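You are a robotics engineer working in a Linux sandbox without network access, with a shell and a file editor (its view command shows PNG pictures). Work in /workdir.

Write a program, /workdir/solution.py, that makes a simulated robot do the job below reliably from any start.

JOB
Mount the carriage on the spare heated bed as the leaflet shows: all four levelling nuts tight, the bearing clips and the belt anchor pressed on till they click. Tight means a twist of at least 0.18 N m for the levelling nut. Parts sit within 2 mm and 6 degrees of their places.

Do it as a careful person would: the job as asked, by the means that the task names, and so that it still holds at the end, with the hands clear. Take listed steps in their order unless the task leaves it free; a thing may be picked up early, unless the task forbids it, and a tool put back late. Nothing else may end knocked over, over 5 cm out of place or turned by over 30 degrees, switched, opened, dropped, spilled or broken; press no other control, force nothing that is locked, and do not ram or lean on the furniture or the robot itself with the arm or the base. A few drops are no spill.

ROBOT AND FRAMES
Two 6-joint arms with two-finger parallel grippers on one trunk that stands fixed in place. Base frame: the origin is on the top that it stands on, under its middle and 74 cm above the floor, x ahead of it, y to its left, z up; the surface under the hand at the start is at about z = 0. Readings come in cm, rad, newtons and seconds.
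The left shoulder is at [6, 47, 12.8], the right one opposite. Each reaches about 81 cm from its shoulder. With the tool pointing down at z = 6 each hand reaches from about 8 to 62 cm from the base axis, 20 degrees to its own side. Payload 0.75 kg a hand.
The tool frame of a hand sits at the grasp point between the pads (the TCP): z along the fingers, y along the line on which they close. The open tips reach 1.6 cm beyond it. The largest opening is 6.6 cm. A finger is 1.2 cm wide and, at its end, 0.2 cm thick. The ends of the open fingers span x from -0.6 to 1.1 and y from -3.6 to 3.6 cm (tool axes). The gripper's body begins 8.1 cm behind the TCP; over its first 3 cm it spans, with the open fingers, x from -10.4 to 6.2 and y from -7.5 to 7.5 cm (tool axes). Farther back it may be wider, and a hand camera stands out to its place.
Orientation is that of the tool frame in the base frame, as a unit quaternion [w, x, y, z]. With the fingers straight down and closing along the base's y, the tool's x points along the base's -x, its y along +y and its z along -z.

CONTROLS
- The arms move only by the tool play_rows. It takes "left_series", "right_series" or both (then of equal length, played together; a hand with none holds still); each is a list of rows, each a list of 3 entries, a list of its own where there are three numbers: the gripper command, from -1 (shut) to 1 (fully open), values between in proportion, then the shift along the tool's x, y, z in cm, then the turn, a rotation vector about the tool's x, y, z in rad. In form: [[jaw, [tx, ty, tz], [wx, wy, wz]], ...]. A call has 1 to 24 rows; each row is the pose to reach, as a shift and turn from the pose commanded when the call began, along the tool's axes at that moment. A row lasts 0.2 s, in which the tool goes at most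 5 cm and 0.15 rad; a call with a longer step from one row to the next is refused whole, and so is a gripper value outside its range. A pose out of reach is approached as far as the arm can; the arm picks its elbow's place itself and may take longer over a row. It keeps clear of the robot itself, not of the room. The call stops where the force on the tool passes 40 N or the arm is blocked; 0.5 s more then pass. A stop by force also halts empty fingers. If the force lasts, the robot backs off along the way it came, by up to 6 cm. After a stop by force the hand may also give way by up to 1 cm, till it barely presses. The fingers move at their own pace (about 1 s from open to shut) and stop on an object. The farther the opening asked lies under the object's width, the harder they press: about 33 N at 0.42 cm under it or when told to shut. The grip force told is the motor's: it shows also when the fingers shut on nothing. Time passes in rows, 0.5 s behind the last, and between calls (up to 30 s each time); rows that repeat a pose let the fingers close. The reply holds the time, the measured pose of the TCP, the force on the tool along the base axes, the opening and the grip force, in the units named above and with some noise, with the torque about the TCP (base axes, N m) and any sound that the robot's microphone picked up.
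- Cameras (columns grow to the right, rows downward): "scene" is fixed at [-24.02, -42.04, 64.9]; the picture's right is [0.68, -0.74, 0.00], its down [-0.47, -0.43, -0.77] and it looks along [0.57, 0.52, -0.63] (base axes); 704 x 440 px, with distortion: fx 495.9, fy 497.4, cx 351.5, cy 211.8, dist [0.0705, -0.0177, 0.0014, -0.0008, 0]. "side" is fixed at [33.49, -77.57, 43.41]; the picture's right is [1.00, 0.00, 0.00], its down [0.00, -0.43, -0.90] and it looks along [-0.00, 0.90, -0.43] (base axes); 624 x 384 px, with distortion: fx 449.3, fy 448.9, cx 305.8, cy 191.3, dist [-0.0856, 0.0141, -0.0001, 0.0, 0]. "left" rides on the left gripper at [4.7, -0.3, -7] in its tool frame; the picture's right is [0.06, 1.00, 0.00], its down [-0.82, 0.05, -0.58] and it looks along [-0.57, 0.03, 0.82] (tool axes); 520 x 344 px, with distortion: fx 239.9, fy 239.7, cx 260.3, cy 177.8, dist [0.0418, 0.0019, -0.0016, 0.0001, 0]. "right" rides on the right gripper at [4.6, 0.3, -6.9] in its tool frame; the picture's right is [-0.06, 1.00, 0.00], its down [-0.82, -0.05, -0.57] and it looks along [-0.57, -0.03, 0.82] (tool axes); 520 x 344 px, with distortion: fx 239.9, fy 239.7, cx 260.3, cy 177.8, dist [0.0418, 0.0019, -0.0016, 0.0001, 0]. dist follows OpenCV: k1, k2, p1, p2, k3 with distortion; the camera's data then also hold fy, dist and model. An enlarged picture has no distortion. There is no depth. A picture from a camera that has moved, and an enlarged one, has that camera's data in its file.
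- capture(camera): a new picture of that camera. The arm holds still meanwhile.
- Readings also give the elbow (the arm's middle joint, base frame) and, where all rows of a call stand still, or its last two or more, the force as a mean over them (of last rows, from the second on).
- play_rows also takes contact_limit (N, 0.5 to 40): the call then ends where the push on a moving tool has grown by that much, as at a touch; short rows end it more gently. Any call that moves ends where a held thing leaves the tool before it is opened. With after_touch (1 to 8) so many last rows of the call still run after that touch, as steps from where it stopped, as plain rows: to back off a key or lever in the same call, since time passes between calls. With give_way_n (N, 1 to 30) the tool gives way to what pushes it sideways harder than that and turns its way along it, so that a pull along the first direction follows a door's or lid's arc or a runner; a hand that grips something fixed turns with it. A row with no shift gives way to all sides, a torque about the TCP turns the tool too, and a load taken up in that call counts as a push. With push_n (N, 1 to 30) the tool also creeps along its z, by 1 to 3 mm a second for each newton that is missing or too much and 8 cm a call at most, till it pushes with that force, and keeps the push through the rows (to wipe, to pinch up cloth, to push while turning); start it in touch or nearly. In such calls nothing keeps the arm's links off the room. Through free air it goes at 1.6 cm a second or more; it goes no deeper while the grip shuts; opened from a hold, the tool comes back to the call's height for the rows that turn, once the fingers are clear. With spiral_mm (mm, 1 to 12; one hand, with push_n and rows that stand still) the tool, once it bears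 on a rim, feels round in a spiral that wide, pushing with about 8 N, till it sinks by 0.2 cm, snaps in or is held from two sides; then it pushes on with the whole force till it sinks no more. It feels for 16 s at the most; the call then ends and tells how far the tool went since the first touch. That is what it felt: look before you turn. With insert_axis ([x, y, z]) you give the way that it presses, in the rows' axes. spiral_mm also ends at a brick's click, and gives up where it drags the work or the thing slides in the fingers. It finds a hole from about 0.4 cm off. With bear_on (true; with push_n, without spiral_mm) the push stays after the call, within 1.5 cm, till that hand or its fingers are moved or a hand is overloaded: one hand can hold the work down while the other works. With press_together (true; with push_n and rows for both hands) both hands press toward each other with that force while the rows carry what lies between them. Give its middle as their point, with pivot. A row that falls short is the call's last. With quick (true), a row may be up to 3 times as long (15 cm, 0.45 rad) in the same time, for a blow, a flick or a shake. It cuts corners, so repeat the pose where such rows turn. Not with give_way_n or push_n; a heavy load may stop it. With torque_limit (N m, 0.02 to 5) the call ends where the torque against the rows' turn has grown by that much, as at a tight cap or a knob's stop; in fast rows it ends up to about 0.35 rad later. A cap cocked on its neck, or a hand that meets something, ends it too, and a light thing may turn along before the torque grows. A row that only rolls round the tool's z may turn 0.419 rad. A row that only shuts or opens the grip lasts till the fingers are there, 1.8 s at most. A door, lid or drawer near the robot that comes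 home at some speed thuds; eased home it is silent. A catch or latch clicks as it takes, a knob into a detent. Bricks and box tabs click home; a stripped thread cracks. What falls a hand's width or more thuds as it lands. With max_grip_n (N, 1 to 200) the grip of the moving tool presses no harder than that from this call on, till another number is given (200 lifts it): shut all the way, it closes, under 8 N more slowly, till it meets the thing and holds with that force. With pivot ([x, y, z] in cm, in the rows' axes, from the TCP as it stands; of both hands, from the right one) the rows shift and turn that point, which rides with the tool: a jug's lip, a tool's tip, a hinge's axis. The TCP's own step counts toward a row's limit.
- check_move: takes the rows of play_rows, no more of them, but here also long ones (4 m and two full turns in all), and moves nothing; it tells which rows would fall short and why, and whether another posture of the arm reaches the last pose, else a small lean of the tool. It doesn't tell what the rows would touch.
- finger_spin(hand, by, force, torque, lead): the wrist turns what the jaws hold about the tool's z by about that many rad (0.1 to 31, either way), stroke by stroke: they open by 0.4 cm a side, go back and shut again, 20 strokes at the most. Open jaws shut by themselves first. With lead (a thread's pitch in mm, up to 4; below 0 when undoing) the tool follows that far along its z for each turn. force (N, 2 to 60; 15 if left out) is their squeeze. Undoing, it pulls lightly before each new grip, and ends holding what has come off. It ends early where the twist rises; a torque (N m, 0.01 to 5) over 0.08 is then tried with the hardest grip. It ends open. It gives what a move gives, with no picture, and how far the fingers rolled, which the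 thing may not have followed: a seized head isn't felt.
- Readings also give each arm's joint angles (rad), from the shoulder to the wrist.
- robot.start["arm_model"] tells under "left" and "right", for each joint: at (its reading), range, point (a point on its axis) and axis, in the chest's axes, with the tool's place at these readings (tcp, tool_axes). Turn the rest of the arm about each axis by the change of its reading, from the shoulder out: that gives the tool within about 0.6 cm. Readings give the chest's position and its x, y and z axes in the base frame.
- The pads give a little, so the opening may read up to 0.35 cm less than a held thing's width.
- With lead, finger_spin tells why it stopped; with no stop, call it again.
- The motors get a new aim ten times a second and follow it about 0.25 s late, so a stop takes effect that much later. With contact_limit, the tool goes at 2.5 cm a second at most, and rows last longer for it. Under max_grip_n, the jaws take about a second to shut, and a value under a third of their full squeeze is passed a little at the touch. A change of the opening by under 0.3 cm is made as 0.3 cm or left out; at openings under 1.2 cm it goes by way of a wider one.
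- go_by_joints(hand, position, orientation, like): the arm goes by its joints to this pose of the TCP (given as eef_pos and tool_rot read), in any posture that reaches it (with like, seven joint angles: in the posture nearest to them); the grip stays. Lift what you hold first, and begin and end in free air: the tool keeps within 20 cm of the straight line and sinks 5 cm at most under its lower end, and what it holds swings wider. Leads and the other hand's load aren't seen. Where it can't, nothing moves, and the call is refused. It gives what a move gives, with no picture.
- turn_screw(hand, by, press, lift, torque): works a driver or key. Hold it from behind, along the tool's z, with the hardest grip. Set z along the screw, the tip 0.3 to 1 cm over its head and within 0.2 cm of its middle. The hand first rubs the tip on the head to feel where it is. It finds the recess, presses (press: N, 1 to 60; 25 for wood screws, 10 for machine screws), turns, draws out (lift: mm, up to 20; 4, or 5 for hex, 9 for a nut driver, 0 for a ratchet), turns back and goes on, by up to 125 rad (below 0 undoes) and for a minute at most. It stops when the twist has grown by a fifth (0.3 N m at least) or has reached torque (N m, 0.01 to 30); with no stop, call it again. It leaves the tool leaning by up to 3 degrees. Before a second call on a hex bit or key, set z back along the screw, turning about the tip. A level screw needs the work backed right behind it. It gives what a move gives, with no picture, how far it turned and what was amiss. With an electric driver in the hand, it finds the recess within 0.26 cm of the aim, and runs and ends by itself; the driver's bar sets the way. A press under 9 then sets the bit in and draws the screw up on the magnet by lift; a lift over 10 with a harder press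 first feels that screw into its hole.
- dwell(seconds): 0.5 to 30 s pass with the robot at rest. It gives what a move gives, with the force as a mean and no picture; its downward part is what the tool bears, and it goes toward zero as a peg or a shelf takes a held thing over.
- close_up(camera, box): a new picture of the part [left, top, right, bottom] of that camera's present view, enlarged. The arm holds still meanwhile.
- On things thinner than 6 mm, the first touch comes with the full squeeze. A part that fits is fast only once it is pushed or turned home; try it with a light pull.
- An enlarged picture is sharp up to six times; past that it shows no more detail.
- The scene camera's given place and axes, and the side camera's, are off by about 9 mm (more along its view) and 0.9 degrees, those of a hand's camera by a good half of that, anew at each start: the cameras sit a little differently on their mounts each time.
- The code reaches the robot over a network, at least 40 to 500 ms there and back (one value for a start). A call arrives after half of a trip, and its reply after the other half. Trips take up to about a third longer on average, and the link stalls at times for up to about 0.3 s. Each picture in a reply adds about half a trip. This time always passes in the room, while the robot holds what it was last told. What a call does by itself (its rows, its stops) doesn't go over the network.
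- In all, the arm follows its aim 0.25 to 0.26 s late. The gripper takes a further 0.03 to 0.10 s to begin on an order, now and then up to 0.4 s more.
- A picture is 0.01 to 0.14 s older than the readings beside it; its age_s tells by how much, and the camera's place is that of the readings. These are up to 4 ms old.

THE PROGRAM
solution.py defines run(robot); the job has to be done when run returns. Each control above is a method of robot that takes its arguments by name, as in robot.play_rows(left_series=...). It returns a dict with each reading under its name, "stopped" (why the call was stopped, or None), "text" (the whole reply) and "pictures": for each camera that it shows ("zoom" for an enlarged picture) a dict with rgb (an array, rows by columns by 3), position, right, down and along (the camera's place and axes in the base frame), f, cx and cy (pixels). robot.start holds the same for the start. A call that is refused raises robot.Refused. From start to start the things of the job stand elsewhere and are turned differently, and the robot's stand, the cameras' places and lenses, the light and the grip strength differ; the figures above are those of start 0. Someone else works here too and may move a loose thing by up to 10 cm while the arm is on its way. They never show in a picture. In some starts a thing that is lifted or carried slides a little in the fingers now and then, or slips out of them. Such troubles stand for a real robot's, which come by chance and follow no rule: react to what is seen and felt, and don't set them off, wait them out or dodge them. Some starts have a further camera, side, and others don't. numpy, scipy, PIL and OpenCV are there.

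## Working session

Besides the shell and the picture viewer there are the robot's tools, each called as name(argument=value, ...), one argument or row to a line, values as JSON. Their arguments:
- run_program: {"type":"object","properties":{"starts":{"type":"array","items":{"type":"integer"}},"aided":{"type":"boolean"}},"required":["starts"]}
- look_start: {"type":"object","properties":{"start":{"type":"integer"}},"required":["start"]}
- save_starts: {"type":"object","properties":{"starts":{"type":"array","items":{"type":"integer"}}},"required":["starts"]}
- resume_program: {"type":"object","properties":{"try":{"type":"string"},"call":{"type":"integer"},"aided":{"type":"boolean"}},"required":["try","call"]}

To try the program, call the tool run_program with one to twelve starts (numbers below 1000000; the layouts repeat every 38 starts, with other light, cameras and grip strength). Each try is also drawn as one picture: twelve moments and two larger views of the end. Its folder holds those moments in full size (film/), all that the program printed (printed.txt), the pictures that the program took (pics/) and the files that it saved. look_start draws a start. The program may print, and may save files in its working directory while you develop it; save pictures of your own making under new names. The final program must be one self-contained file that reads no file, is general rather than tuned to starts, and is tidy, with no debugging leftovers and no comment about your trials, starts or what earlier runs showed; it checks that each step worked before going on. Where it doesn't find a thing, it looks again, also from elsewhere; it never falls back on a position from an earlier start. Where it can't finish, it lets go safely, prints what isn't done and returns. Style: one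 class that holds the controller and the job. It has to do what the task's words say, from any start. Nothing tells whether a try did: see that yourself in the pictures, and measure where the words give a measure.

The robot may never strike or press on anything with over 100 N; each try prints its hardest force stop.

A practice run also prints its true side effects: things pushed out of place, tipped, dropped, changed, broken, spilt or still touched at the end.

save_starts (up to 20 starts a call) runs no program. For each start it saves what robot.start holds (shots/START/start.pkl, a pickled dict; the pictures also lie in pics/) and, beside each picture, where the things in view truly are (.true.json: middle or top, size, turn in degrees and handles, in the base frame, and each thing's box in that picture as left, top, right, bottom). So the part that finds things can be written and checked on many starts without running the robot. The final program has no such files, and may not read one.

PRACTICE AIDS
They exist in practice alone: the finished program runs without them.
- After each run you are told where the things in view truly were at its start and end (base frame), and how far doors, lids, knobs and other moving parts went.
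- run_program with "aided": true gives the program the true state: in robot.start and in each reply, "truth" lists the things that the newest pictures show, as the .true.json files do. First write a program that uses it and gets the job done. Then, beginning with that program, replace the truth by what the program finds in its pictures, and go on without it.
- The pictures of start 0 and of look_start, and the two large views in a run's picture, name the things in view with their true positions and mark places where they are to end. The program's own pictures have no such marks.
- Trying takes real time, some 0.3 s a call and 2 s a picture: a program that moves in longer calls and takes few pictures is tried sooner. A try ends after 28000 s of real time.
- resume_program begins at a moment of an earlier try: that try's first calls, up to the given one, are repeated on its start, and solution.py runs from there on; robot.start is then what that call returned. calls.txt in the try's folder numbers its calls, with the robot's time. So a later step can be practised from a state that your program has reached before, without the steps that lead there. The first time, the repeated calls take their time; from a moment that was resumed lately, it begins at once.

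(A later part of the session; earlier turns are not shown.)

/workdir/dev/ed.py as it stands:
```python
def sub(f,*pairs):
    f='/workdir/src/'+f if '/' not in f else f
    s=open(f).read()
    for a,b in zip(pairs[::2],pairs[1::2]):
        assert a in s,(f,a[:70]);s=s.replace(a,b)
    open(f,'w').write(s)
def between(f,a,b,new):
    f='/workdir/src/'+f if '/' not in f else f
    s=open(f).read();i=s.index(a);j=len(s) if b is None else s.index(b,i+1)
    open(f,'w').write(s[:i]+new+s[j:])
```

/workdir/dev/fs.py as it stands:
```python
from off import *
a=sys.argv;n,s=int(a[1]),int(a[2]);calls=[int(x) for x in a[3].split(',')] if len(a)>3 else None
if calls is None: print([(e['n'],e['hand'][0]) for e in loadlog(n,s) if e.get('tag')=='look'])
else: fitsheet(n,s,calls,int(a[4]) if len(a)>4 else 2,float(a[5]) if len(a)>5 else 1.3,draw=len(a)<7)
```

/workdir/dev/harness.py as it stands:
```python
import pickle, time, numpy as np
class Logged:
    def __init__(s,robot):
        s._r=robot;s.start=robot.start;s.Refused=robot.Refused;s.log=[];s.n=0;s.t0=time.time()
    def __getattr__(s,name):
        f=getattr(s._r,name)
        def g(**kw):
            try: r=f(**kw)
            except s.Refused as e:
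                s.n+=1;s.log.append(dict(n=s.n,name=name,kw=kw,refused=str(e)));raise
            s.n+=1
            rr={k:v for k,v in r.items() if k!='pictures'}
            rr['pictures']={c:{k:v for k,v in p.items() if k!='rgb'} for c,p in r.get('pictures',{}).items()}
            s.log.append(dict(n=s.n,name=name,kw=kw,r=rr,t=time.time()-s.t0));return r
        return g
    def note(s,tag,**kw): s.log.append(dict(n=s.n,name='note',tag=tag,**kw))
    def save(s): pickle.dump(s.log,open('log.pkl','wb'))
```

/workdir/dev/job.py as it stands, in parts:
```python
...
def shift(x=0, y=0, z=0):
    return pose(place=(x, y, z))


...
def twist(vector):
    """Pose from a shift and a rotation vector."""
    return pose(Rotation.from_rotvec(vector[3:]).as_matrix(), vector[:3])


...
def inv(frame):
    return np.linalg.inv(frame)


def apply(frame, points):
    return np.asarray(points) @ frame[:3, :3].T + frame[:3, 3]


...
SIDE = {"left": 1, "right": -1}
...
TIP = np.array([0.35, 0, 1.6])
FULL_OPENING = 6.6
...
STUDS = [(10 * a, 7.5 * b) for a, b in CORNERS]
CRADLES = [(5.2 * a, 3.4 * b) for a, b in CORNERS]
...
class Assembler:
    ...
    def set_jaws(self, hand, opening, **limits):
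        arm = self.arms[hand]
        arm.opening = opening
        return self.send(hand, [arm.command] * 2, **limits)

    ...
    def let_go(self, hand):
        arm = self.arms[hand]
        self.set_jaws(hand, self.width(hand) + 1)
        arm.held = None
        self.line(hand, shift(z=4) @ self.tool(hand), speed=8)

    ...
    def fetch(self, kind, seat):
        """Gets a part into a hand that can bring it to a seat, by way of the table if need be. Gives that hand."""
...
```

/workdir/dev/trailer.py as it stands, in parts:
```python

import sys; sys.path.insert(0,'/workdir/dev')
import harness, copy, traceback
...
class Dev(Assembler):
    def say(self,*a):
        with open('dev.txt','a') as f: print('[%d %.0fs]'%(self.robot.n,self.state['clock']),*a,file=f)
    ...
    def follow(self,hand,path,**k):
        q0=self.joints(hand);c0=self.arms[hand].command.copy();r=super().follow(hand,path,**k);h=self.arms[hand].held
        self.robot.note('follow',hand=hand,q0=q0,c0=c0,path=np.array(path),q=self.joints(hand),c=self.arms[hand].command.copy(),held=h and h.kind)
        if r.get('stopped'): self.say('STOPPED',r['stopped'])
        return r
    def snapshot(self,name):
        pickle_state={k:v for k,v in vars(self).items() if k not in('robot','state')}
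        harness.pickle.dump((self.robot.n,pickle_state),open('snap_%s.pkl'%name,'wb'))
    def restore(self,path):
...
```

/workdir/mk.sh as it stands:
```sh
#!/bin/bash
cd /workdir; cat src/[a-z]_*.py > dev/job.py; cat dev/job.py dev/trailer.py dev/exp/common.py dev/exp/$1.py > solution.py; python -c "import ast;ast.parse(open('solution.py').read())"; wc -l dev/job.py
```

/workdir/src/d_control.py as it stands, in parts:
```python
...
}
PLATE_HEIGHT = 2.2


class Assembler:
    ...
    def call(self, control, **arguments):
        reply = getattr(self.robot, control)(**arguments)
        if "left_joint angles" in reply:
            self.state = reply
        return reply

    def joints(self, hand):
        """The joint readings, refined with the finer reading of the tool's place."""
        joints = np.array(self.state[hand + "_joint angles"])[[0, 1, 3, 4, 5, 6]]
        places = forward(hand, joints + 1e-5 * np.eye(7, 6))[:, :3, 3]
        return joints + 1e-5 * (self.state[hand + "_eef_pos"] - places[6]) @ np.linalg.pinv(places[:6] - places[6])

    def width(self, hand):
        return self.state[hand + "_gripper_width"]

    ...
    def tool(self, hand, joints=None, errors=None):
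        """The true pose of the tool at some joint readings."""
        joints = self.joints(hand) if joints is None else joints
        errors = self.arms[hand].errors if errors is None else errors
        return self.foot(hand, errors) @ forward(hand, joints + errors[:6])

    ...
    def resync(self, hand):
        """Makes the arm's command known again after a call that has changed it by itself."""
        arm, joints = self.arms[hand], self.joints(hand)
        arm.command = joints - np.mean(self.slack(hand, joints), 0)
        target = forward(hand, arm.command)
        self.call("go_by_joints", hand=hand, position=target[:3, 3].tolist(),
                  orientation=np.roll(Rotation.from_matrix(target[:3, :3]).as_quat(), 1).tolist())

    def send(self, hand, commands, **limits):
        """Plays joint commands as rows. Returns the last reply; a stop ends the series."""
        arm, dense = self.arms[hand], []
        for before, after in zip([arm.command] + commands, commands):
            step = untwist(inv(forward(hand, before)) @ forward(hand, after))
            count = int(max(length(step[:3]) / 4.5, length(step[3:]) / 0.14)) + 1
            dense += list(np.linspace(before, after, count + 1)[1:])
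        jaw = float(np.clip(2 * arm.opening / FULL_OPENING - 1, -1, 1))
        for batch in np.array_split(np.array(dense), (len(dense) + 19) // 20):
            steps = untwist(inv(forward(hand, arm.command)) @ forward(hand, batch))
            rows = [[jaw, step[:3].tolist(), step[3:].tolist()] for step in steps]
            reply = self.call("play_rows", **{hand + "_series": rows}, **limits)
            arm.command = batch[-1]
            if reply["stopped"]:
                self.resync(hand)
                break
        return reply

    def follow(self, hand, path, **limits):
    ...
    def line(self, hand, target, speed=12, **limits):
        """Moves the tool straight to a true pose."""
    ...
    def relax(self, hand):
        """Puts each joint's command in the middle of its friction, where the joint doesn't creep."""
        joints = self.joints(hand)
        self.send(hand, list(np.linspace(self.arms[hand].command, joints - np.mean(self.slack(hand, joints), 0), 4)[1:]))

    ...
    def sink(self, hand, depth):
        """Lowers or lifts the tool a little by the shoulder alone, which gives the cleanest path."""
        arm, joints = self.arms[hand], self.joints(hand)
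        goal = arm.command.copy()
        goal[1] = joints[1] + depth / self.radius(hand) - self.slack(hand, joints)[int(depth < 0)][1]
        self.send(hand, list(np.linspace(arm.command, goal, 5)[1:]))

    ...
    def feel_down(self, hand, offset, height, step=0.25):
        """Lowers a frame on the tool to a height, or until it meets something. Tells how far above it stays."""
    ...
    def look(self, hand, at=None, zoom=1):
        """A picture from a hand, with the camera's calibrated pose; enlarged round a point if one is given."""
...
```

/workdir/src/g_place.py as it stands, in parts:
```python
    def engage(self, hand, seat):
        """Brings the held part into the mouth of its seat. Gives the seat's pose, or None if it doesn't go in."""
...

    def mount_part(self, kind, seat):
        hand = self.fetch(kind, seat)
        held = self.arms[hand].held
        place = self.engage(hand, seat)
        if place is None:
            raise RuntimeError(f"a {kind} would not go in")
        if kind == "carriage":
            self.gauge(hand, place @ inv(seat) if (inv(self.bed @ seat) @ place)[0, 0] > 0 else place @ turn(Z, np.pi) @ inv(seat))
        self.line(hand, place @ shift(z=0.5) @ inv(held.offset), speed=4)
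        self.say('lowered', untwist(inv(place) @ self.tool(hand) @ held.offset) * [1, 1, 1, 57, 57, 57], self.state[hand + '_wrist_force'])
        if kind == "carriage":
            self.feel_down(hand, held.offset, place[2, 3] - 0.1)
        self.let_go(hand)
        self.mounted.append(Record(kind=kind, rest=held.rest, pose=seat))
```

```bash
cd /workdir; cat > /tmp/p3.py <<'E'
import sys; sys.path.insert(0,'/workdir/dev')
from ed import *
sub('d_control.py','''                  orientation=np.roll(Rotation.from_matrix(target[:3, :3]).as_quat(), 1).tolist())''',
'''                  orientation=np.roll(Rotation.from_matrix(target[:3, :3]).as_quat(), 1).tolist(),
                  like=self.state[hand + "_joint angles"])''',
'''        jaw = float(np.clip(2 * arm.opening / FULL_OPENING - 1, -1, 1))
''','',
'''rows = [[jaw, step[:3].tolist(), step[3:].tolist()] for step in steps]
            reply = self.call("play_rows", **{hand + "_series": rows}, **limits)
            arm.command = batch[-1]
            if reply["stopped"]:
                self.resync(hand)
                break
        return reply
''','''reply = self.play(hand, steps, batch[-1], **limits)
            if reply["stopped"]:
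                break
        return reply

    def play(self, hand, steps, command, **limits):
        """Plays shifts and turns that end at a joint command."""
        arm = self.arms[hand]
        jaw = float(np.clip(2 * arm.opening / FULL_OPENING - 1, -1, 1))
        reply = self.call("play_rows", **{hand + "_series": [[jaw, step[:3], step[3:]] for step in steps.tolist()]}, **limits)
        arm.command = command
        if reply["stopped"]:
            self.resync(hand)
        return reply

    def roll(self, hand, angle, pace=0.41, **limits):
        """Rolls the tool about its own axis to an angle, clockwise from the middle of its range."""
        command = self.arms[hand].command
        way = angle + SIDE[hand] * command[5]
        shares = np.r_[np.linspace(0, 1, int(abs(way) / pace) + 2)[1:], 1]
        return self.play(hand, np.outer(shares, (0, 0, 0, 0, 0, way)), np.r_[command[:5], -SIDE[hand] * angle], **limits)
''')
sub('d_control.py','''reply = self.play(hand, steps''','''reply = self.play(hand, steps''')
between('g_place.py','    def mount_part(',None,'''    def level_tips(self, hand, low, high):
        """Brings the open fingertips between two heights."""
        for _ in range(4):
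            height = apply(self.tool(hand), TIP)[2]
            if low < height < high:
                return
            if height > high:
                self.feel_down(hand, shift(*TIP), high - 0.15, 0.15)
            else:
                self.sink(hand, height - high)
            self.relax(hand)

    def screw_down(self, hand, place):
        """Turns a nut down its stud, stroke by stroke. Tells whether it has taken the full twist."""
        seated = False
        for _ in range(16):
            self.set_jaws(hand, NUT_OPENING)
            self.level_tips(hand, place[2, 3] + 0.3, place[2, 3] + 0.7)
            self.roll(hand, -ROLL)
            self.set_jaws(hand, 0)
            if not 2.9 < self.width(hand) < 3.6:
                return False
            if seated:
                reply = self.roll(hand, 1.3 - ROLL, 0.06, torque_limit=TWIST)
            else:
                reply = self.roll(hand, ROLL, torque_limit=0.12)
            resists = "torque" in (reply["stopped"] or "")
            self.say('stroke', seated, resists, apply(self.tool(hand), (0, 0, 1.6)) - place[:3, 3], self.joints(hand)[5].round(2), self.width(hand), reply[hand + '_wrist_torque'])
            if seated and resists:
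                return True
            seated = resists
        return False

    def mount_part(self, kind, seat):
        hand = self.fetch(kind, seat)
        held = self.arms[hand].held
        place = self.engage(hand, seat)
        if place is None:
            raise RuntimeError(f"a {kind} would not go in")
        if kind in ("spacer", "carriage"):
            self.line(hand, place @ shift(z=0.5) @ inv(held.offset), speed=4)
        if kind != "spacer":
            self.say('down', self.feel_down(hand, held.offset, place[2, 3] - 0.3) - 0.3)
        self.relax(hand)
        if kind == "nut":
            self.say('tight', self.screw_down(hand, place))
        self.let_go(hand)
        self.mounted.append(Record(kind=kind, rest=held.rest, pose=seat))
''')
sub('d_control.py','PLATE_HEIGHT = 2.2','PLATE_HEIGHT = 2.2\nNUT_OPENING, ROLL, TWIST = 4.4, 2.7, 0.28')
sub('/workdir/dev/trailer.py',"        if r.get('stopped'): self.say('STOPPED',r['stopped'])\n","",
"    def snapshot(","""    def call(self,control,**k):
        r=super().call(control,**k)
        x={k:v for k,v in r.items() if v and not k.startswith(('left_','right_','chest','pictures','truth','text','clock','stopped in','stops so','hardest')) and 'joints allow' not in k}
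        if x and 'torque grew' not in str(x): self.say('NOTE',control,str(x)[:250])
        return r
    def snapshot(""","pickle_state),open","pickle_state),open")
sub('/workdir/dev/harness.py',"s.n+=1;s.log.append(dict(n=s.n,name=name,kw=kw,refused","s.log.append(dict(n=s.n,name=name,kw=kw,refused")
E
python /tmp/p3.py; cat > dev/exp/e4.py <<'E'
RESUME='/workdir/runs/021_start0/snap_carriage.pkl'
def experiment(j):
    j.robot.n=240
    for x,y in STUDS: j.mount_part('nut',shift(x,y,PLATE_HEIGHT));j.say('== nut done')
    j.snapshot('nuts');print(j.robot.n)
    j.mount_part('bearing',shift(*CRADLES[0],PLATE_HEIGHT));j.look('left',apply(j.bed,(*CRADLES[0],2.5)),2);j.look('right',apply(j.bed,(*CRADLES[0],2.5)),2)
E
./mk.sh e4
```

```text
1434 dev/job.py
```

resume_program(
  try="runs/021_start0",
  call=240,
)

```text
start 0: the program ran to its end; ended at 1279 s after 460 calls; force stops 0; side effects: none; picture: runs/026_start0/film.png
truly, at the start (base frame, cm): bed carriage middle [35.9, 36.7, 1.9], turned 180.0 degrees; silicone spacer middle [19.2, -1.1, 0.9], turned 89.0 degrees; linear bearing middle [22.8, -21.1, 0.7], turned 86.0 degrees; silicone spacer middle [45.9, -17.6, 0.9], turned 175.0 degrees; linear bearing middle [41.6, -12.2, 0.7], turned 26.0 degrees; silicone spacer middle [8.8, -14.0, 0.9], turned -115.0 degrees; linear bearing middle [48.3, 18.5, 0.7], turned -29.0 degrees; silicone spacer middle [23.2, -14.0, 0.9], turned -141.0 degrees; linear bearing middle [55.9, -11.7, 0.7], turned 67.0 degrees; levelling nut middle [48.4, 0.2, 0.5], turned -101.0 degrees; levelling nut middle [21.1, -31.1, 0.5], turned 8.0 degrees; levelling nut middle [54.4, -17.6, 0.5], turned 127.0 degrees; levelling nut middle [46.4, -23.8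, 0.5], turned -53.0 degrees; bearing clip middle [17.3, 3.2, 1.0], turned -65.0 degrees; bearing clip middle [22.3, -7.3, 1.0], turned -76.0 degrees; bearing clip middle [19.1, -16.5, 1.0], turned -76.0 degrees
truly, at the end (base frame, cm): bed carriage middle [34.7, 8.1, 3.5], turned 90.0 degrees; silicone spacer middle [42.3, 18.0, 2.0], turned 112.0 degrees; linear bearing middle [22.8, -21.1, 0.7], turned 86.0 degrees; silicone spacer middle [27.3, -2.0, 2.0], turned -172.0 degrees; linear bearing middle [38.1, 2.9, 4.0], turned 90.0 degrees; silicone spacer middle [42.3, -1.9, 2.0], turned -142.0 degrees; linear bearing middle [48.3, 18.5, 0.7], turned -29.0 degrees; silicone spacer middle [27.2, 18.1, 2.0], turned -128.0 degrees; linear bearing middle [55.9, -11.7, 0.7], turned 67.0 degrees; levelling nut middle [42.3, 18.0, 3.8], turned 1.0 degrees; levelling nut middle [27.3, 18.1, 3.8], turned 16.0 degrees; levelling nut middle [27.3, -1.9, 3.8], turned 141.0 degrees; levelling nut middle [42.3, -2.0, 3.8], turned 11.0 degrees; bearing clip middle [17.3, 3.2, 1.0], turned -65.0 degrees; bearing clip middle [22.3, -7.3, 1.0], turned -76.0 degrees; bearing clip middle [19.1, -16.5, 1.0], turned -76.0 degrees
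662
press None stops None
```

```bash
cd /workdir; grep -v '  trim\|  feel\|stroke False False' runs/026_start0/dev.txt | cut -c1-200; grep -c stroke runs/026_start0/dev.txt
```

```text
[254 434s] picked nut [ 45.89 -23.72   0.05] [-0.05  0.    1.82] 3.23
[259 443s] gauge 0.53 0.57 [ 0.04  0.16 -0.02  0.18  0.25 -0.03] [-0.06 -0.01  1.84] [-0.23  0.09]
[262 446s] gauge 0.51 0.59 [ 0.04  0.17 -0.03  0.18  0.24 -0.05] [-0.06 -0.01  1.83] [-0.12 -0.13]
[269 456s] stop -0.41 [-0.02 -0.03 -0.41  0.13  0.05  0.09]
[273 460s] down 0.47409824359137326
[321 563s] stroke False True [ 0.01 -0.18  0.28] -2.6 3.26 [-0.28, -0.16, -0.14]
[332 580s] stroke True True [ 0.01 -0.13  0.44] -2.36 3.26 [0.0, -0.13, -0.16]
[332 580s] tight True
[334 583s] == nut done
[348 608s] picked nut [ 53.83 -17.55   0.05] [-0.06 -0.    1.71] 3.23
[353 616s] gauge 0.46 0.78 [ 0.09  0.15  0.06 -0.17  0.23 -0.  ] [-0.04 -0.01  1.74] [-0.2   0.09]
[356 620s] gauge 0.52 0.76 [ 0.05  0.17  0.01 -0.08  0.27 -0.03] [-0.05 -0.01  1.73] [-0.4   0.01]
[359 624s] stop 0.06 [ 0.02  0.09  0.06  0.19 -0.59  1.11]
[362 626s] gauge 0.54 0.75 [ 0.07  0.17  0.02 -0.07  0.23 -0.03] [-0.05 -0.01  1.74] [-0.35 -0.02]
[366 632s] stop -0.40 [-0.03 -0.07 -0.4  -0.32  0.06  0.65]
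[370 637s] down 0.4803003406847893
[404 717s] stroke False True [ 0.02 -0.13  0.64] -2.26 3.2 [-0.04, -0.05, -0.21]
[409 724s] stroke True True [-0.01 -0.08  0.66] -2.47 3.23 [-0.27, 0.07, -0.18]
[409 724s] tight True
[411 728s] == nut done
[425 750s] picked nut [ 20.61 -30.84   0.12] [-0.04  0.    1.88] 3.23
[466 829s] picked nut [47.88  0.29  0.05] [0.06 0.17 1.98] 3.2
[495 880s] picked nut [14.08 -2.39  0.19] [-0.18  0.04  1.57] 3.26
[500 888s] gauge 0.45 0.46 [-0.01  0.11 -0.    0.03  0.03 -0.46] [-0.16 -0.01  1.59] [0.56 0.63]
[503 892s] gauge 0.44 0.48 [-0.04  0.07 -0.08  0.25 -0.06 -0.24] [-0.16 -0.01  1.6 ] [0.56 0.78]
[509 900s] stop -0.51 [-0.04  0.06 -0.51  0.24 -0.3  -0.19]
[513 905s] down 0.4580222168406574
[543 988s] stroke False True [-0.09  0.1   0.56] -2.62 3.26 [0.22, 0.11, -0.12]
[548 999s] stroke True True [0.02 0.12 0.58] 2.22 3.26 [0.14, -0.08, -0.16]
[548 999s] tight True
[550 1002s] == nut done
[590 1087s] picked nut [ 14.32 -10.17   0.17] [-0.02 -0.07  1.65] 3.26
[596 1098s] gauge 0.43 0.67 [-0.06 -0.06 -0.08 -0.29  0.32  0.24] [0.04 0.01 1.64] [ 0.52 -0.59]
[599 1101s] gauge 0.43 0.61 [-0.13 -0.07 -0.05 -0.5   0.74 -0.04] [0.05 0.01 1.62] [ 0.3  -1.03]
[605 1110s] stop 0.33 [ 0.13 -0.18  0.33  0.03 -0.27  0.19]
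[608 1112s] gauge 0.43 0.72 [-0.11 -0.12 -0.11 -0.48  0.23  0.08] [0.05 0.01 1.62] [ 0.49 -1.05]
[614 1121s] stop -0.52 [-0.05  0.08 -0.52  1.11  0.9   0.32]
[618 1126s] down 0.7142920679686091
[655 1210s] stroke False True [-0.15  0.12  0.67] 2.41 3.2 [-0.09, 0.33, -0.13]
[660 1219s] stroke True True [-0.12  0.15  0.69] 2.33 3.26 [-0.05, -0.05, -0.13]
[660 1219s] tight True
[662 1222s] == nut done
[678 1249s] picked bearing [ 41.12 -12.07  -0.04] [0.24 0.22 1.88] 2.28
[683 1257s] gauge 0.92 0.59 [ 0.11  0.09 -0.04 -0.21  0.16  0.  ] [0.24 0.01 1.92] [-9.72  0.45]
[686 1261s] gauge 0.87 0.58 [ 0.18  0.12 -0.03 -0.11 -0.46  0.09] [0.26 0.02 1.93] [-9.63  0.42]
[692 1270s] stop -0.49 [ 0.11 -0.14 -0.49 -0.29 -1.13 -0.2 ]
[695 1274s] down 0.13198453028798457
36
```

```bash
cd /workdir/dev; python fs.py 26 0 503,599,686,683 2 1.45; grep -n "" ../runs/026_start0/dev.txt | awk -F'[[ ]' '$2>550 && $2<592' | cut -c1-120 | head -30
```

```text
105:[588 1084s]   trim [-0.07 -0.04  0.14]
106:[590 1087s] picked nut [ 14.32 -10.17   0.17] [-0.02 -0.07  1.65] 3.26
```

View /workdir/v/a.png

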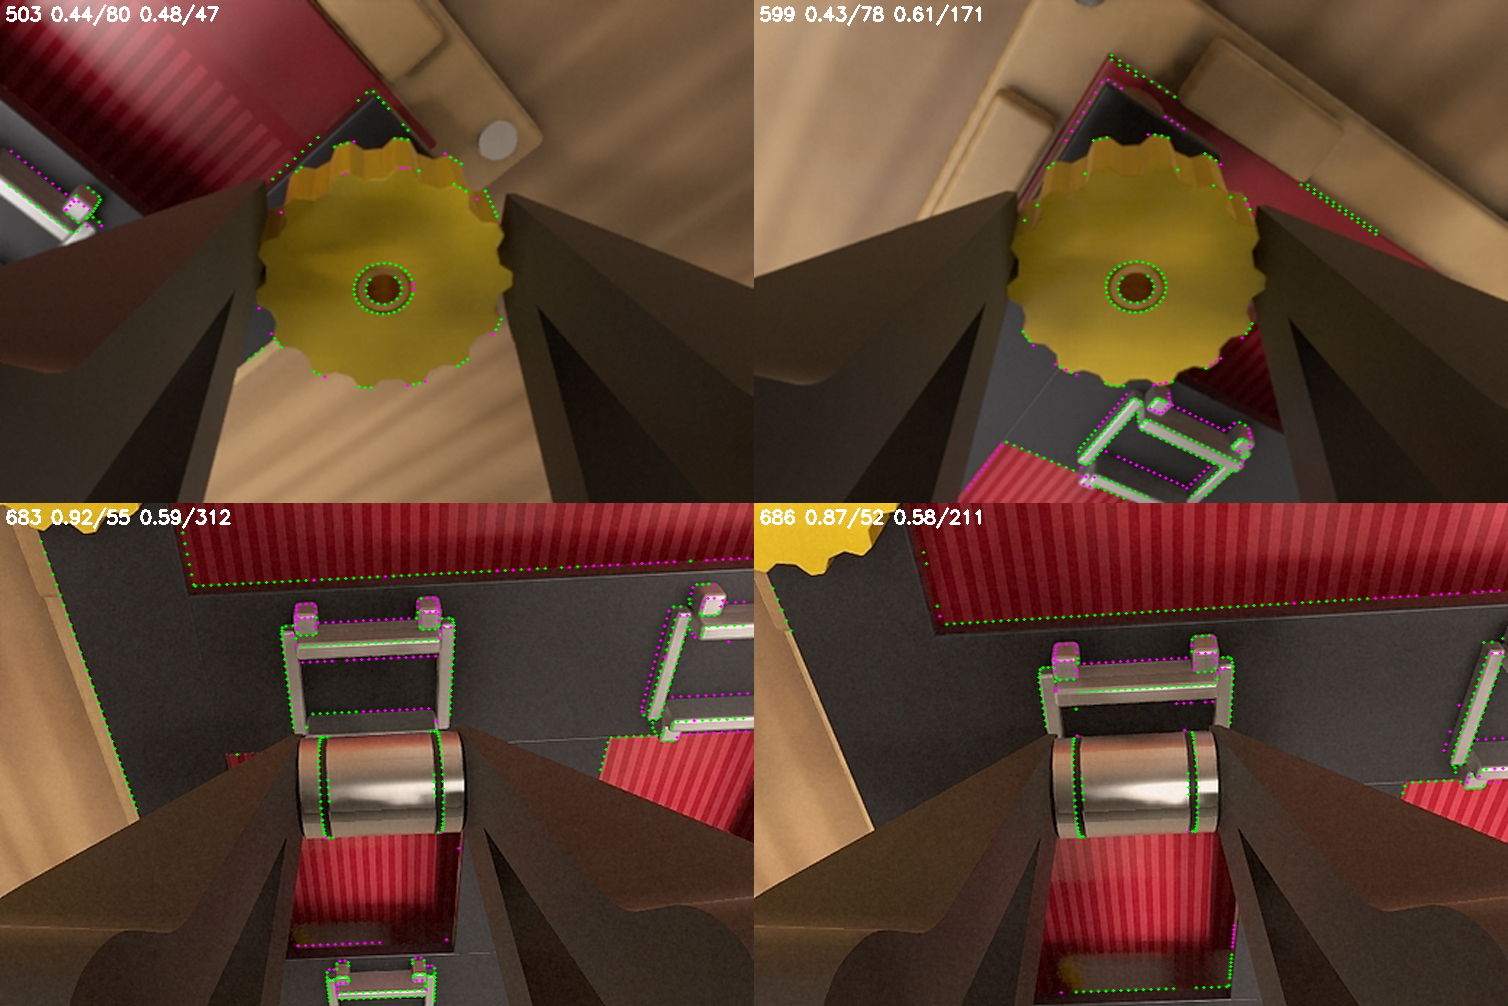

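```bash
cd /workdir; wc -l src/*; cat src/a_geometry.py src/b_shapes.py
```

```text
  163 src/a_geometry.py
  148 src/b_shapes.py
  357 src/c_vision.py
  384 src/d_control.py
   76 src/e_find.py
  219 src/f_handle.py
   87 src/g_place.py
 1434 total
"""Mounts the carriage set on the spare heated bed, in the order of the leaflet.

Lengths are in cm, angles in rad, and poses are 4 x 4 matrices. Both arms first calibrate
themselves on the bed. Every part is then found, gripped and guided home by fitting its
outline in the pictures of the hand cameras.
"""
from itertools import product
from types import SimpleNamespace as Record

import cv2
import numpy as np
from scipy.optimize import least_squares
from scipy.spatial.transform import Rotation

# ---------------------------------------------------------------------------------- poses

X, Y, Z = 0, 1, 2
DEG = np.pi / 180
CORNERS = list(product((-1, 1), repeat=2))


def pose(rotation=np.eye(3), place=(0, 0, 0)):
    out = np.eye(4)
    out[:3, :3], out[:3, 3] = rotation, place
    return out


def shift(x=0, y=0, z=0):
    return pose(place=(x, y, z))


def turn(axis, angle):
    """Turn about a coordinate axis; an array of angles gives an array of poses."""
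    out = np.zeros(np.shape(angle) + (4, 4))
    i, j = (axis + 1) % 3, (axis + 2) % 3
    out[..., 3, 3] = out[..., axis, axis] = 1
    out[..., i, i] = out[..., j, j] = np.cos(angle)
    out[..., j, i], out[..., i, j] = np.sin(angle), -np.sin(angle)
    return out


def twist(vector):
    """Pose from a shift and a rotation vector."""
    return pose(Rotation.from_rotvec(vector[3:]).as_matrix(), vector[:3])


def untwist(frame):
    return np.concatenate([frame[..., :3, 3], Rotation.from_matrix(frame[..., :3, :3]).as_rotvec()], -1)


def inv(frame):
    return np.linalg.inv(frame)


def apply(frame, points):
    return np.asarray(points) @ frame[:3, :3].T + frame[:3, 3]


def length(vectors):
    return np.linalg.norm(vectors, axis=-1)


def unit(vectors):
    return vectors / np.maximum(length(vectors), 1e-9)[..., None]


def heading(frame):
    return np.arctan2(frame[1, 0], frame[0, 0])


def tilt(frame):
    """Angle between the z axis of a pose and that of its parent."""
    return np.arccos(np.clip(frame[2, 2], -1, 1))


def jacobian(function, at, step=1e-5):
    value = function(at)
    return np.array([(function(at + step * way) - value) / step for way in np.eye(len(at))]).T


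# ----------------------------------------------------------------------------------- arms

SIDE = {"left": 1, "right": -1}
DOWN = turn(Y, np.pi)
LINKS = [(Z, (0, 0, 0)), (Y, (0, 0, 0)), (Y, (5.95, 0, 30)), (Z, (0, 0, 20)), (Y, (0, 0, 10)), (Z, (0, 0, 19.975))]
JOINT_RANGE = np.array([[-2.9, -1.7, 0.40, -1.6, 0.3, -2.95], [2.9, 1.15, 3.0, 1.6, 2.1, 2.95]])
LINK_MASSES = [(1, 0.8, (2, 0, 21)), (2, 0.8, (0, 0, 10)), (3, 0.4, (0, 0, 5)), (5, 0.8, (0, 0, -10.5))]
CAMERA_MOUNT = {
    hand: pose(Rotation.from_matrix([[0.06 * s, -0.817, -0.574], [0.998, 0.049 * s, 0.034 * s],
                                     [0, -0.575, 0.818]]).as_matrix(), (4.7, -0.27 * s, -6.9))
    for hand, s in SIDE.items()}
SHOULDER = np.eye(6)[1]
TIP = np.array([0.35, 0, 1.6])
FULL_OPENING = 6.6


def shoulder(hand):
    return np.array([6, 47 * SIDE[hand], 12.8])


def link_frames(hand, joints):
    """Poses of the six links, the last being the tool's, at one or many sets of joint angles."""
    frame, frames = shift(*shoulder(hand)), []
    for k, (axis, offset) in enumerate(LINKS):
        frame = frame @ shift(*offset) @ turn(axis, joints[..., k] * (1 if axis == Y else -SIDE[hand]))
        frames.append(frame)
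    return frames


def forward(hand, joints):
    return link_frames(hand, joints)[-1]


def inverse(hand, tool):
    """Joint angles that give a tool pose with the elbow up, or None beyond the arm's length."""
    side = SIDE[hand]
    wrist = apply(tool, (0, 0, -19.975)) - shoulder(hand)
    upper, lower, crank = np.hypot(5.95, 30), 30, np.arctan2(5.95, 30)
    cosine = (wrist @ wrist - upper ** 2 - lower ** 2) / (2 * upper * lower)
    if abs(cosine) >= 1:
        return None
    bend, swing = np.arccos(cosine), np.arctan2(wrist[1], wrist[0])
    lean = np.arctan2(length(wrist[:2]), wrist[2]) - np.arctan2(lower * np.sin(bend), upper + lower * cosine)
    rest = inv(turn(Z, swing) @ turn(Y, lean + bend)) @ tool
    roll, pitch, spin = Rotation.from_matrix(rest[:3, :3]).as_euler("ZYZ")
    return np.array([-side * swing, lean - crank, bend + crank, -side * roll, pitch, -side * spin])


def clear_of_wall(hand, joints):
    """The wall is beside the left arm's foot, so that elbow must not swing out past it."""
    return hand == "right" or -30 * np.sin(joints[1]) * np.sin(joints[0]) < 6


def joint_torques(hand, joints, loads):
    """Torques (N m) on the joints from forces (N), each given with its link and its point there."""
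    frames, torques = link_frames(hand, joints), np.zeros(6)
    for link, force, point in loads:
        for k in range(link + 1):
            axis = frames[k][:3, LINKS[k][0]] * (1 if LINKS[k][0] == Y else -SIDE[hand])
            torques[k] += axis @ np.cross(apply(frames[link], point) - frames[k][:3, 3], force) / 100
    return torques


def joint_slack(hand, joints, payload):
    """How far each joint lies from its command while it is driven up, and while it is driven down."""
    weights = [(link, (0, 0, -9.81 * mass), point) for link, mass, point in LINK_MASSES + [(5, payload, TIP)]]
    load = joint_torques(hand, joints, weights)
    rising = np.array([-3.2, -2, -3, -2.5, -4.3, -4.3]) + np.array([0, 0.8, 0, 15, 0, 0]) * load
    falling = np.array([3.2, 15, 14, 2.5, 4.3, 4.3]) + np.array([0, 3, 0, 15, 0, 0]) * load
    return rising / 1000, falling / 1000


def hand_points(opening):
    """Points on the fingers and round the gripper's body, in tool axes."""
    half = opening / 2
    points = []
    for z in (1.6, 0.6, -0.6, -2, -3.5):
        grow = (1.6 - z) / 4.6
        xs = np.linspace(-0.2 - 1.6 * grow, 0.9 + 0.9 * grow, 3)
        points += product(xs, np.outer((-1, 1), (half + 0.4 * grow, half + 0.2 + 1.9 * grow)).ravel(), [z])
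    points += product((-3, 0, 3), (-7.5, -5, -2.5, 0, 2.5, 5, 7.5), (-8, -11, -14))
    points += product((-10.4, -7, 6.2), (-3, 0, 3), (-8, -11, -14))
    return np.array(points)


# --------------------------------------------------------------------------------- shapes

COLOURS = {"wood": (190, 135, 85), "nest": (225, 175, 105), "bed": (190, 40, 55), "black": (50, 48, 48),
           "steel": (170, 165, 160), "hole": (35, 20, 15), "spacer": (125, 48, 35), "nut": (235, 200, 50),
           "clip": (230, 105, 25), "anchor": (55, 85, 190), "bearing": (175, 170, 160)}
MATERIALS = list(COLOURS)
# Each material's stretch of (log red/green, log blue/green), counted from the colour of the table.
CHROMA = {"wood": [(-0.03, 0.04), (0.03, -0.11)], "bed": [(0.3, 0.42), (1.3, 0.55)],
          "spacer": [(0.36, 0.1), (0.62, -0.14)], "nut": [(-0.2, -0.5), (-0.05, -1.6)],
          "clip": [(0.16, -0.15), (0.5, -1.0)], "anchor": [(-0.35, 0.8), (-0.9, 1.25)],
          "bearing": [(-0.16, 0.2), (-0.3, 0.42)]}
HUES = list(CHROMA)


def box(xs, ys, zs, material):
    """A solid is a convex prism: its base polygon, the way to its other end, and its material."""
    (x0, x1), (y0, y1) = sorted(xs), sorted(ys)
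    base = [(x0, y0, zs[0]), (x1, y0, zs[0]), (x1, y1, zs[0]), (x0, y1, zs[0])]
    return np.array(base, float), np.array([0, 0, zs[1] - zs[0]], float), material


def cylinder(x, y, radius, zs, material, sides=24):
    angles = (np.arange(sides) + 0.5) * 2 * np.pi / sides
    radius *= 1 + (np.pi / sides) ** 2 / 3
    base = np.c_[x + radius * np.cos(angles), y + radius * np.sin(angles), np.full(sides, zs[0])]
    return base, np.array([0, 0, zs[1] - zs[0]], float), material


def moved(frame, solids):
    return [(apply(frame, base), frame[:3, :3] @ way, material) for base, way, material in solids]


def nest_solids():
    """The nest in which the bed lies loose, from the middle of the bed's top; x runs along the long side."""
    solids = [box((-12.47, 12.47), (-9.97, 9.97), (-1.05, -0.3), "nest")]
    for a, b in CORNERS:
        solids += [cylinder(11.8 * a, 9.3 * b, 0.4, (-0.3, -0.25), "steel", 16),
                   box((6.03 * a, 9.47 * a), (8.57 * b, 9.77 * b), (-0.3, 0.25), "nest"),
                   box((11.07 * a, 12.27 * a), (4.03 * b, 6.97 * b), (-0.3, 0.25), "nest")]
    return solids


def carriage_solids():
    """The carriage, from the middle of its plate's top; x runs along the long side."""
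    plate = (-0.4, 0)
    solids = [box((-4, 4), (-1.4, 1.4), plate, "black"), box((-0.8, 0.8), (-0.5, 0.5), (0, 0.9), "steel")]
    for a in (-1, 1):
        solids += [box((-11.1, 11.1), (6.4 * a, 8.6 * a), plate, "black"),
                   box((3.5 * a, 6.9 * a), (-7, 7), plate, "black")]
    for (x, y), a in product(CRADLES, (-1, 1)):
        solids += [box((x + 0.8 * a, x + 1.1 * a), (y - 1.2, y + 1.2), (0, 0.8), "steel"),
                   box((x - 1.07, x + 1.07), (y + 1.25 * a, y + 1.5 * a), (0, 0.33), "steel")]
        solids += [box((x + 1.15 * a, x + 1.46 * a), (y + 0.89 * b, y + 1.2 * b), (0, 0.52), "steel") for b in (-1, 1)]
    return solids


def bearing_solids():
    solids = [cylinder(0, 0, 0.75, (-1.17, 1.17), "bearing"), cylinder(0, 0, 0.55, (-1.2, 1.2), "hole", 16)]
    solids += [cylinder(0, 0, 0.755, (z - 0.06, z + 0.06), "hole") for z in (-RING, RING)]
    return moved(shift(z=0.75) @ turn(X, np.pi / 2), solids)


BED_HEIGHT, STUD_HEIGHT, RING = 1.1, 3.6, 0.8
STUDS = [(10 * a, 7.5 * b) for a, b in CORNERS]
CRADLES = [(5.2 * a, 3.4 * b) for a, b in CORNERS]
# The small parts are drawn from the middle of their underside, as they sit in the assembly.
SOLIDS = {
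    "nest": nest_solids(),
    "bed": [box((-10.97, 10.97), (-8.47, 8.47), (-0.3, 0), "bed")]
    + [cylinder(x, y, 0.2, (0, STUD_HEIGHT - 0.2), "steel", 12) for x, y in STUDS],
    "carriage": carriage_solids(),
    "spacer": [cylinder(0, 0, 0.8, (0.05, 1.75), "spacer"), cylinder(0, 0, 0.225, (0, 1.77), "hole", 16)],
    "nut": [cylinder(0, 0, 1.68, (0.01, 0.99), "nut"), cylinder(0, 0, 0.39, (0.005, 0.995), "wood", 16),
            cylinder(0, 0, 0.235, (0, 1), "hole", 16)],
    "bearing": bearing_solids(),
    "clip": [box((-1.44, 1.44), (-0.8, 0.8), (1.6, 1.88), "clip")]
    + [box((1.15 * a, 1.44 * a), (-0.8, 0.8), (0, 1.6), "clip") for a in (-1, 1)],
    "anchor": [box((-1.24, 1.24), (-0.94, 0.94), (0, 1.48), "anchor")]
    + [box((0.165 * a, 1.24 * a), (-0.94, 0.94), (1.48, 2.18), "anchor") for a in (-1, 1)],
}


def shape(solids, backdrop=()):
    """Faces and edges of some solids. Those of the backdrop only hide them or lie behind them."""
    every = list(solids) + list(backdrop)
    faces = max(len(base) for base, _, _ in every) + 2
    normals, offsets = np.zeros((len(every), faces, 3)), np.ones((len(every), faces))
    starts, ends, owners, middles = [], [], [], []
    for k, (base, way, _) in enumerate(every):
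        n, following, middle = len(base), np.roll(base, -1, 0), base.mean(0) + way / 2
        outward = unit(np.r_[np.cross(following - base, way), [-way, way]])
        anchors = np.r_[base, [base[0], base[0] + way]]
        outward *= np.sign(((anchors - middle) * outward).sum(1))[:, None]
        normals[k, :n + 2], offsets[k, :n + 2] = outward, (outward * anchors).sum(1)
        middles.append(middle)
        if k < len(solids):
            i = np.arange(n)
            starts += [base, base + way, base]
            ends += [following, following + way, base + way]
            owners += [np.c_[np.full(n, k), i, other] for other in (np.full(n, n), np.full(n, n + 1), (i - 1) % n)]
    return Record(normals=normals, offsets=offsets, starts=np.concatenate(starts), ends=np.concatenate(ends),
                  owners=np.concatenate(owners), middles=np.array(middles),
                  materials=np.array([MATERIALS.index(solid[2]) for solid in every] + [0]))


def cast(body, eye, points):
    """The solid (-1 for none) that the ray to each point meets first, and the shade of that face."""
    rays = (points - eye).astype(np.float32)
    slope = (rays @ body.normals.reshape(-1, 3).T.astype(np.float32)).reshape(len(rays), *body.offsets.shape)
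    slope[slope == 0] = 1e-9
    depth = (body.offsets - body.normals @ eye).astype(np.float32) / slope
    entries = np.where(slope < 0, depth, 0)
    near, far = entries.max(2), np.where(slope > 0, depth, 1e9).min(2)
    near = np.where((near > 0) & (near < far), near, np.inf)
    solid, ray = near.argmin(1), np.arange(len(rays))
    hit = np.isfinite(near[ray, solid])
    upward = body.normals[solid, entries[ray, solid].argmax(1), 2]
    return np.where(hit, solid, -1), np.where(hit, 0.55 + 0.45 * np.clip(upward, 0, 1), 1)


def subset(record, chosen):
    return Record(**{name: values[chosen] for name, values in vars(record).items()})


def corners_of(solids):
    return np.concatenate([np.r_[base, base + way] for base, way, _ in solids])


def resting(kind, rotation):
    """A way for a part to lie: its pose over the point of the floor under its middle."""
    corners = apply(rotation, corners_of(SOLIDS[kind]))
    low, high = corners.min(0), corners.max(0)
    frame = shift(*-(low + high)[:2] / 2, -low[2]) @ rotation
    solids = moved(frame, SOLIDS[kind])
    return Record(frame=frame, size=high - low, round=abs(np.diff(high - low)[0]) < 0.02,
                  body=shape(solids), solids=solids,
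                  hulls=[corners_of([solid]) for solid in solids if solid[2] != "hole"])


UPRIGHT, ON_SIDE, ON_END, ON_HEAD = np.eye(4), turn(X, np.pi / 2), turn(Y, np.pi / 2), turn(X, np.pi)
RESTS = {kind: [resting(kind, rotation) for rotation in rotations] for kind, rotations in {
    "spacer": (UPRIGHT, ON_SIDE), "nut": (UPRIGHT,), "bearing": (UPRIGHT, ON_SIDE),
    "clip": (UPRIGHT, ON_SIDE, ON_END, ON_HEAD), "anchor": (UPRIGHT, ON_SIDE, ON_END, ON_HEAD)}.items()}
# The carriage is held by its post, so that is the size which a grip has to reckon with.
CARRIAGE = Record(frame=UPRIGHT, size=np.array([1.6, 1, 0.9]), round=False, body=shape(SOLIDS["carriage"]),
                  solids=SOLIDS["carriage"], hulls=[corners_of([solid]) for solid in SOLIDS["carriage"]])
```

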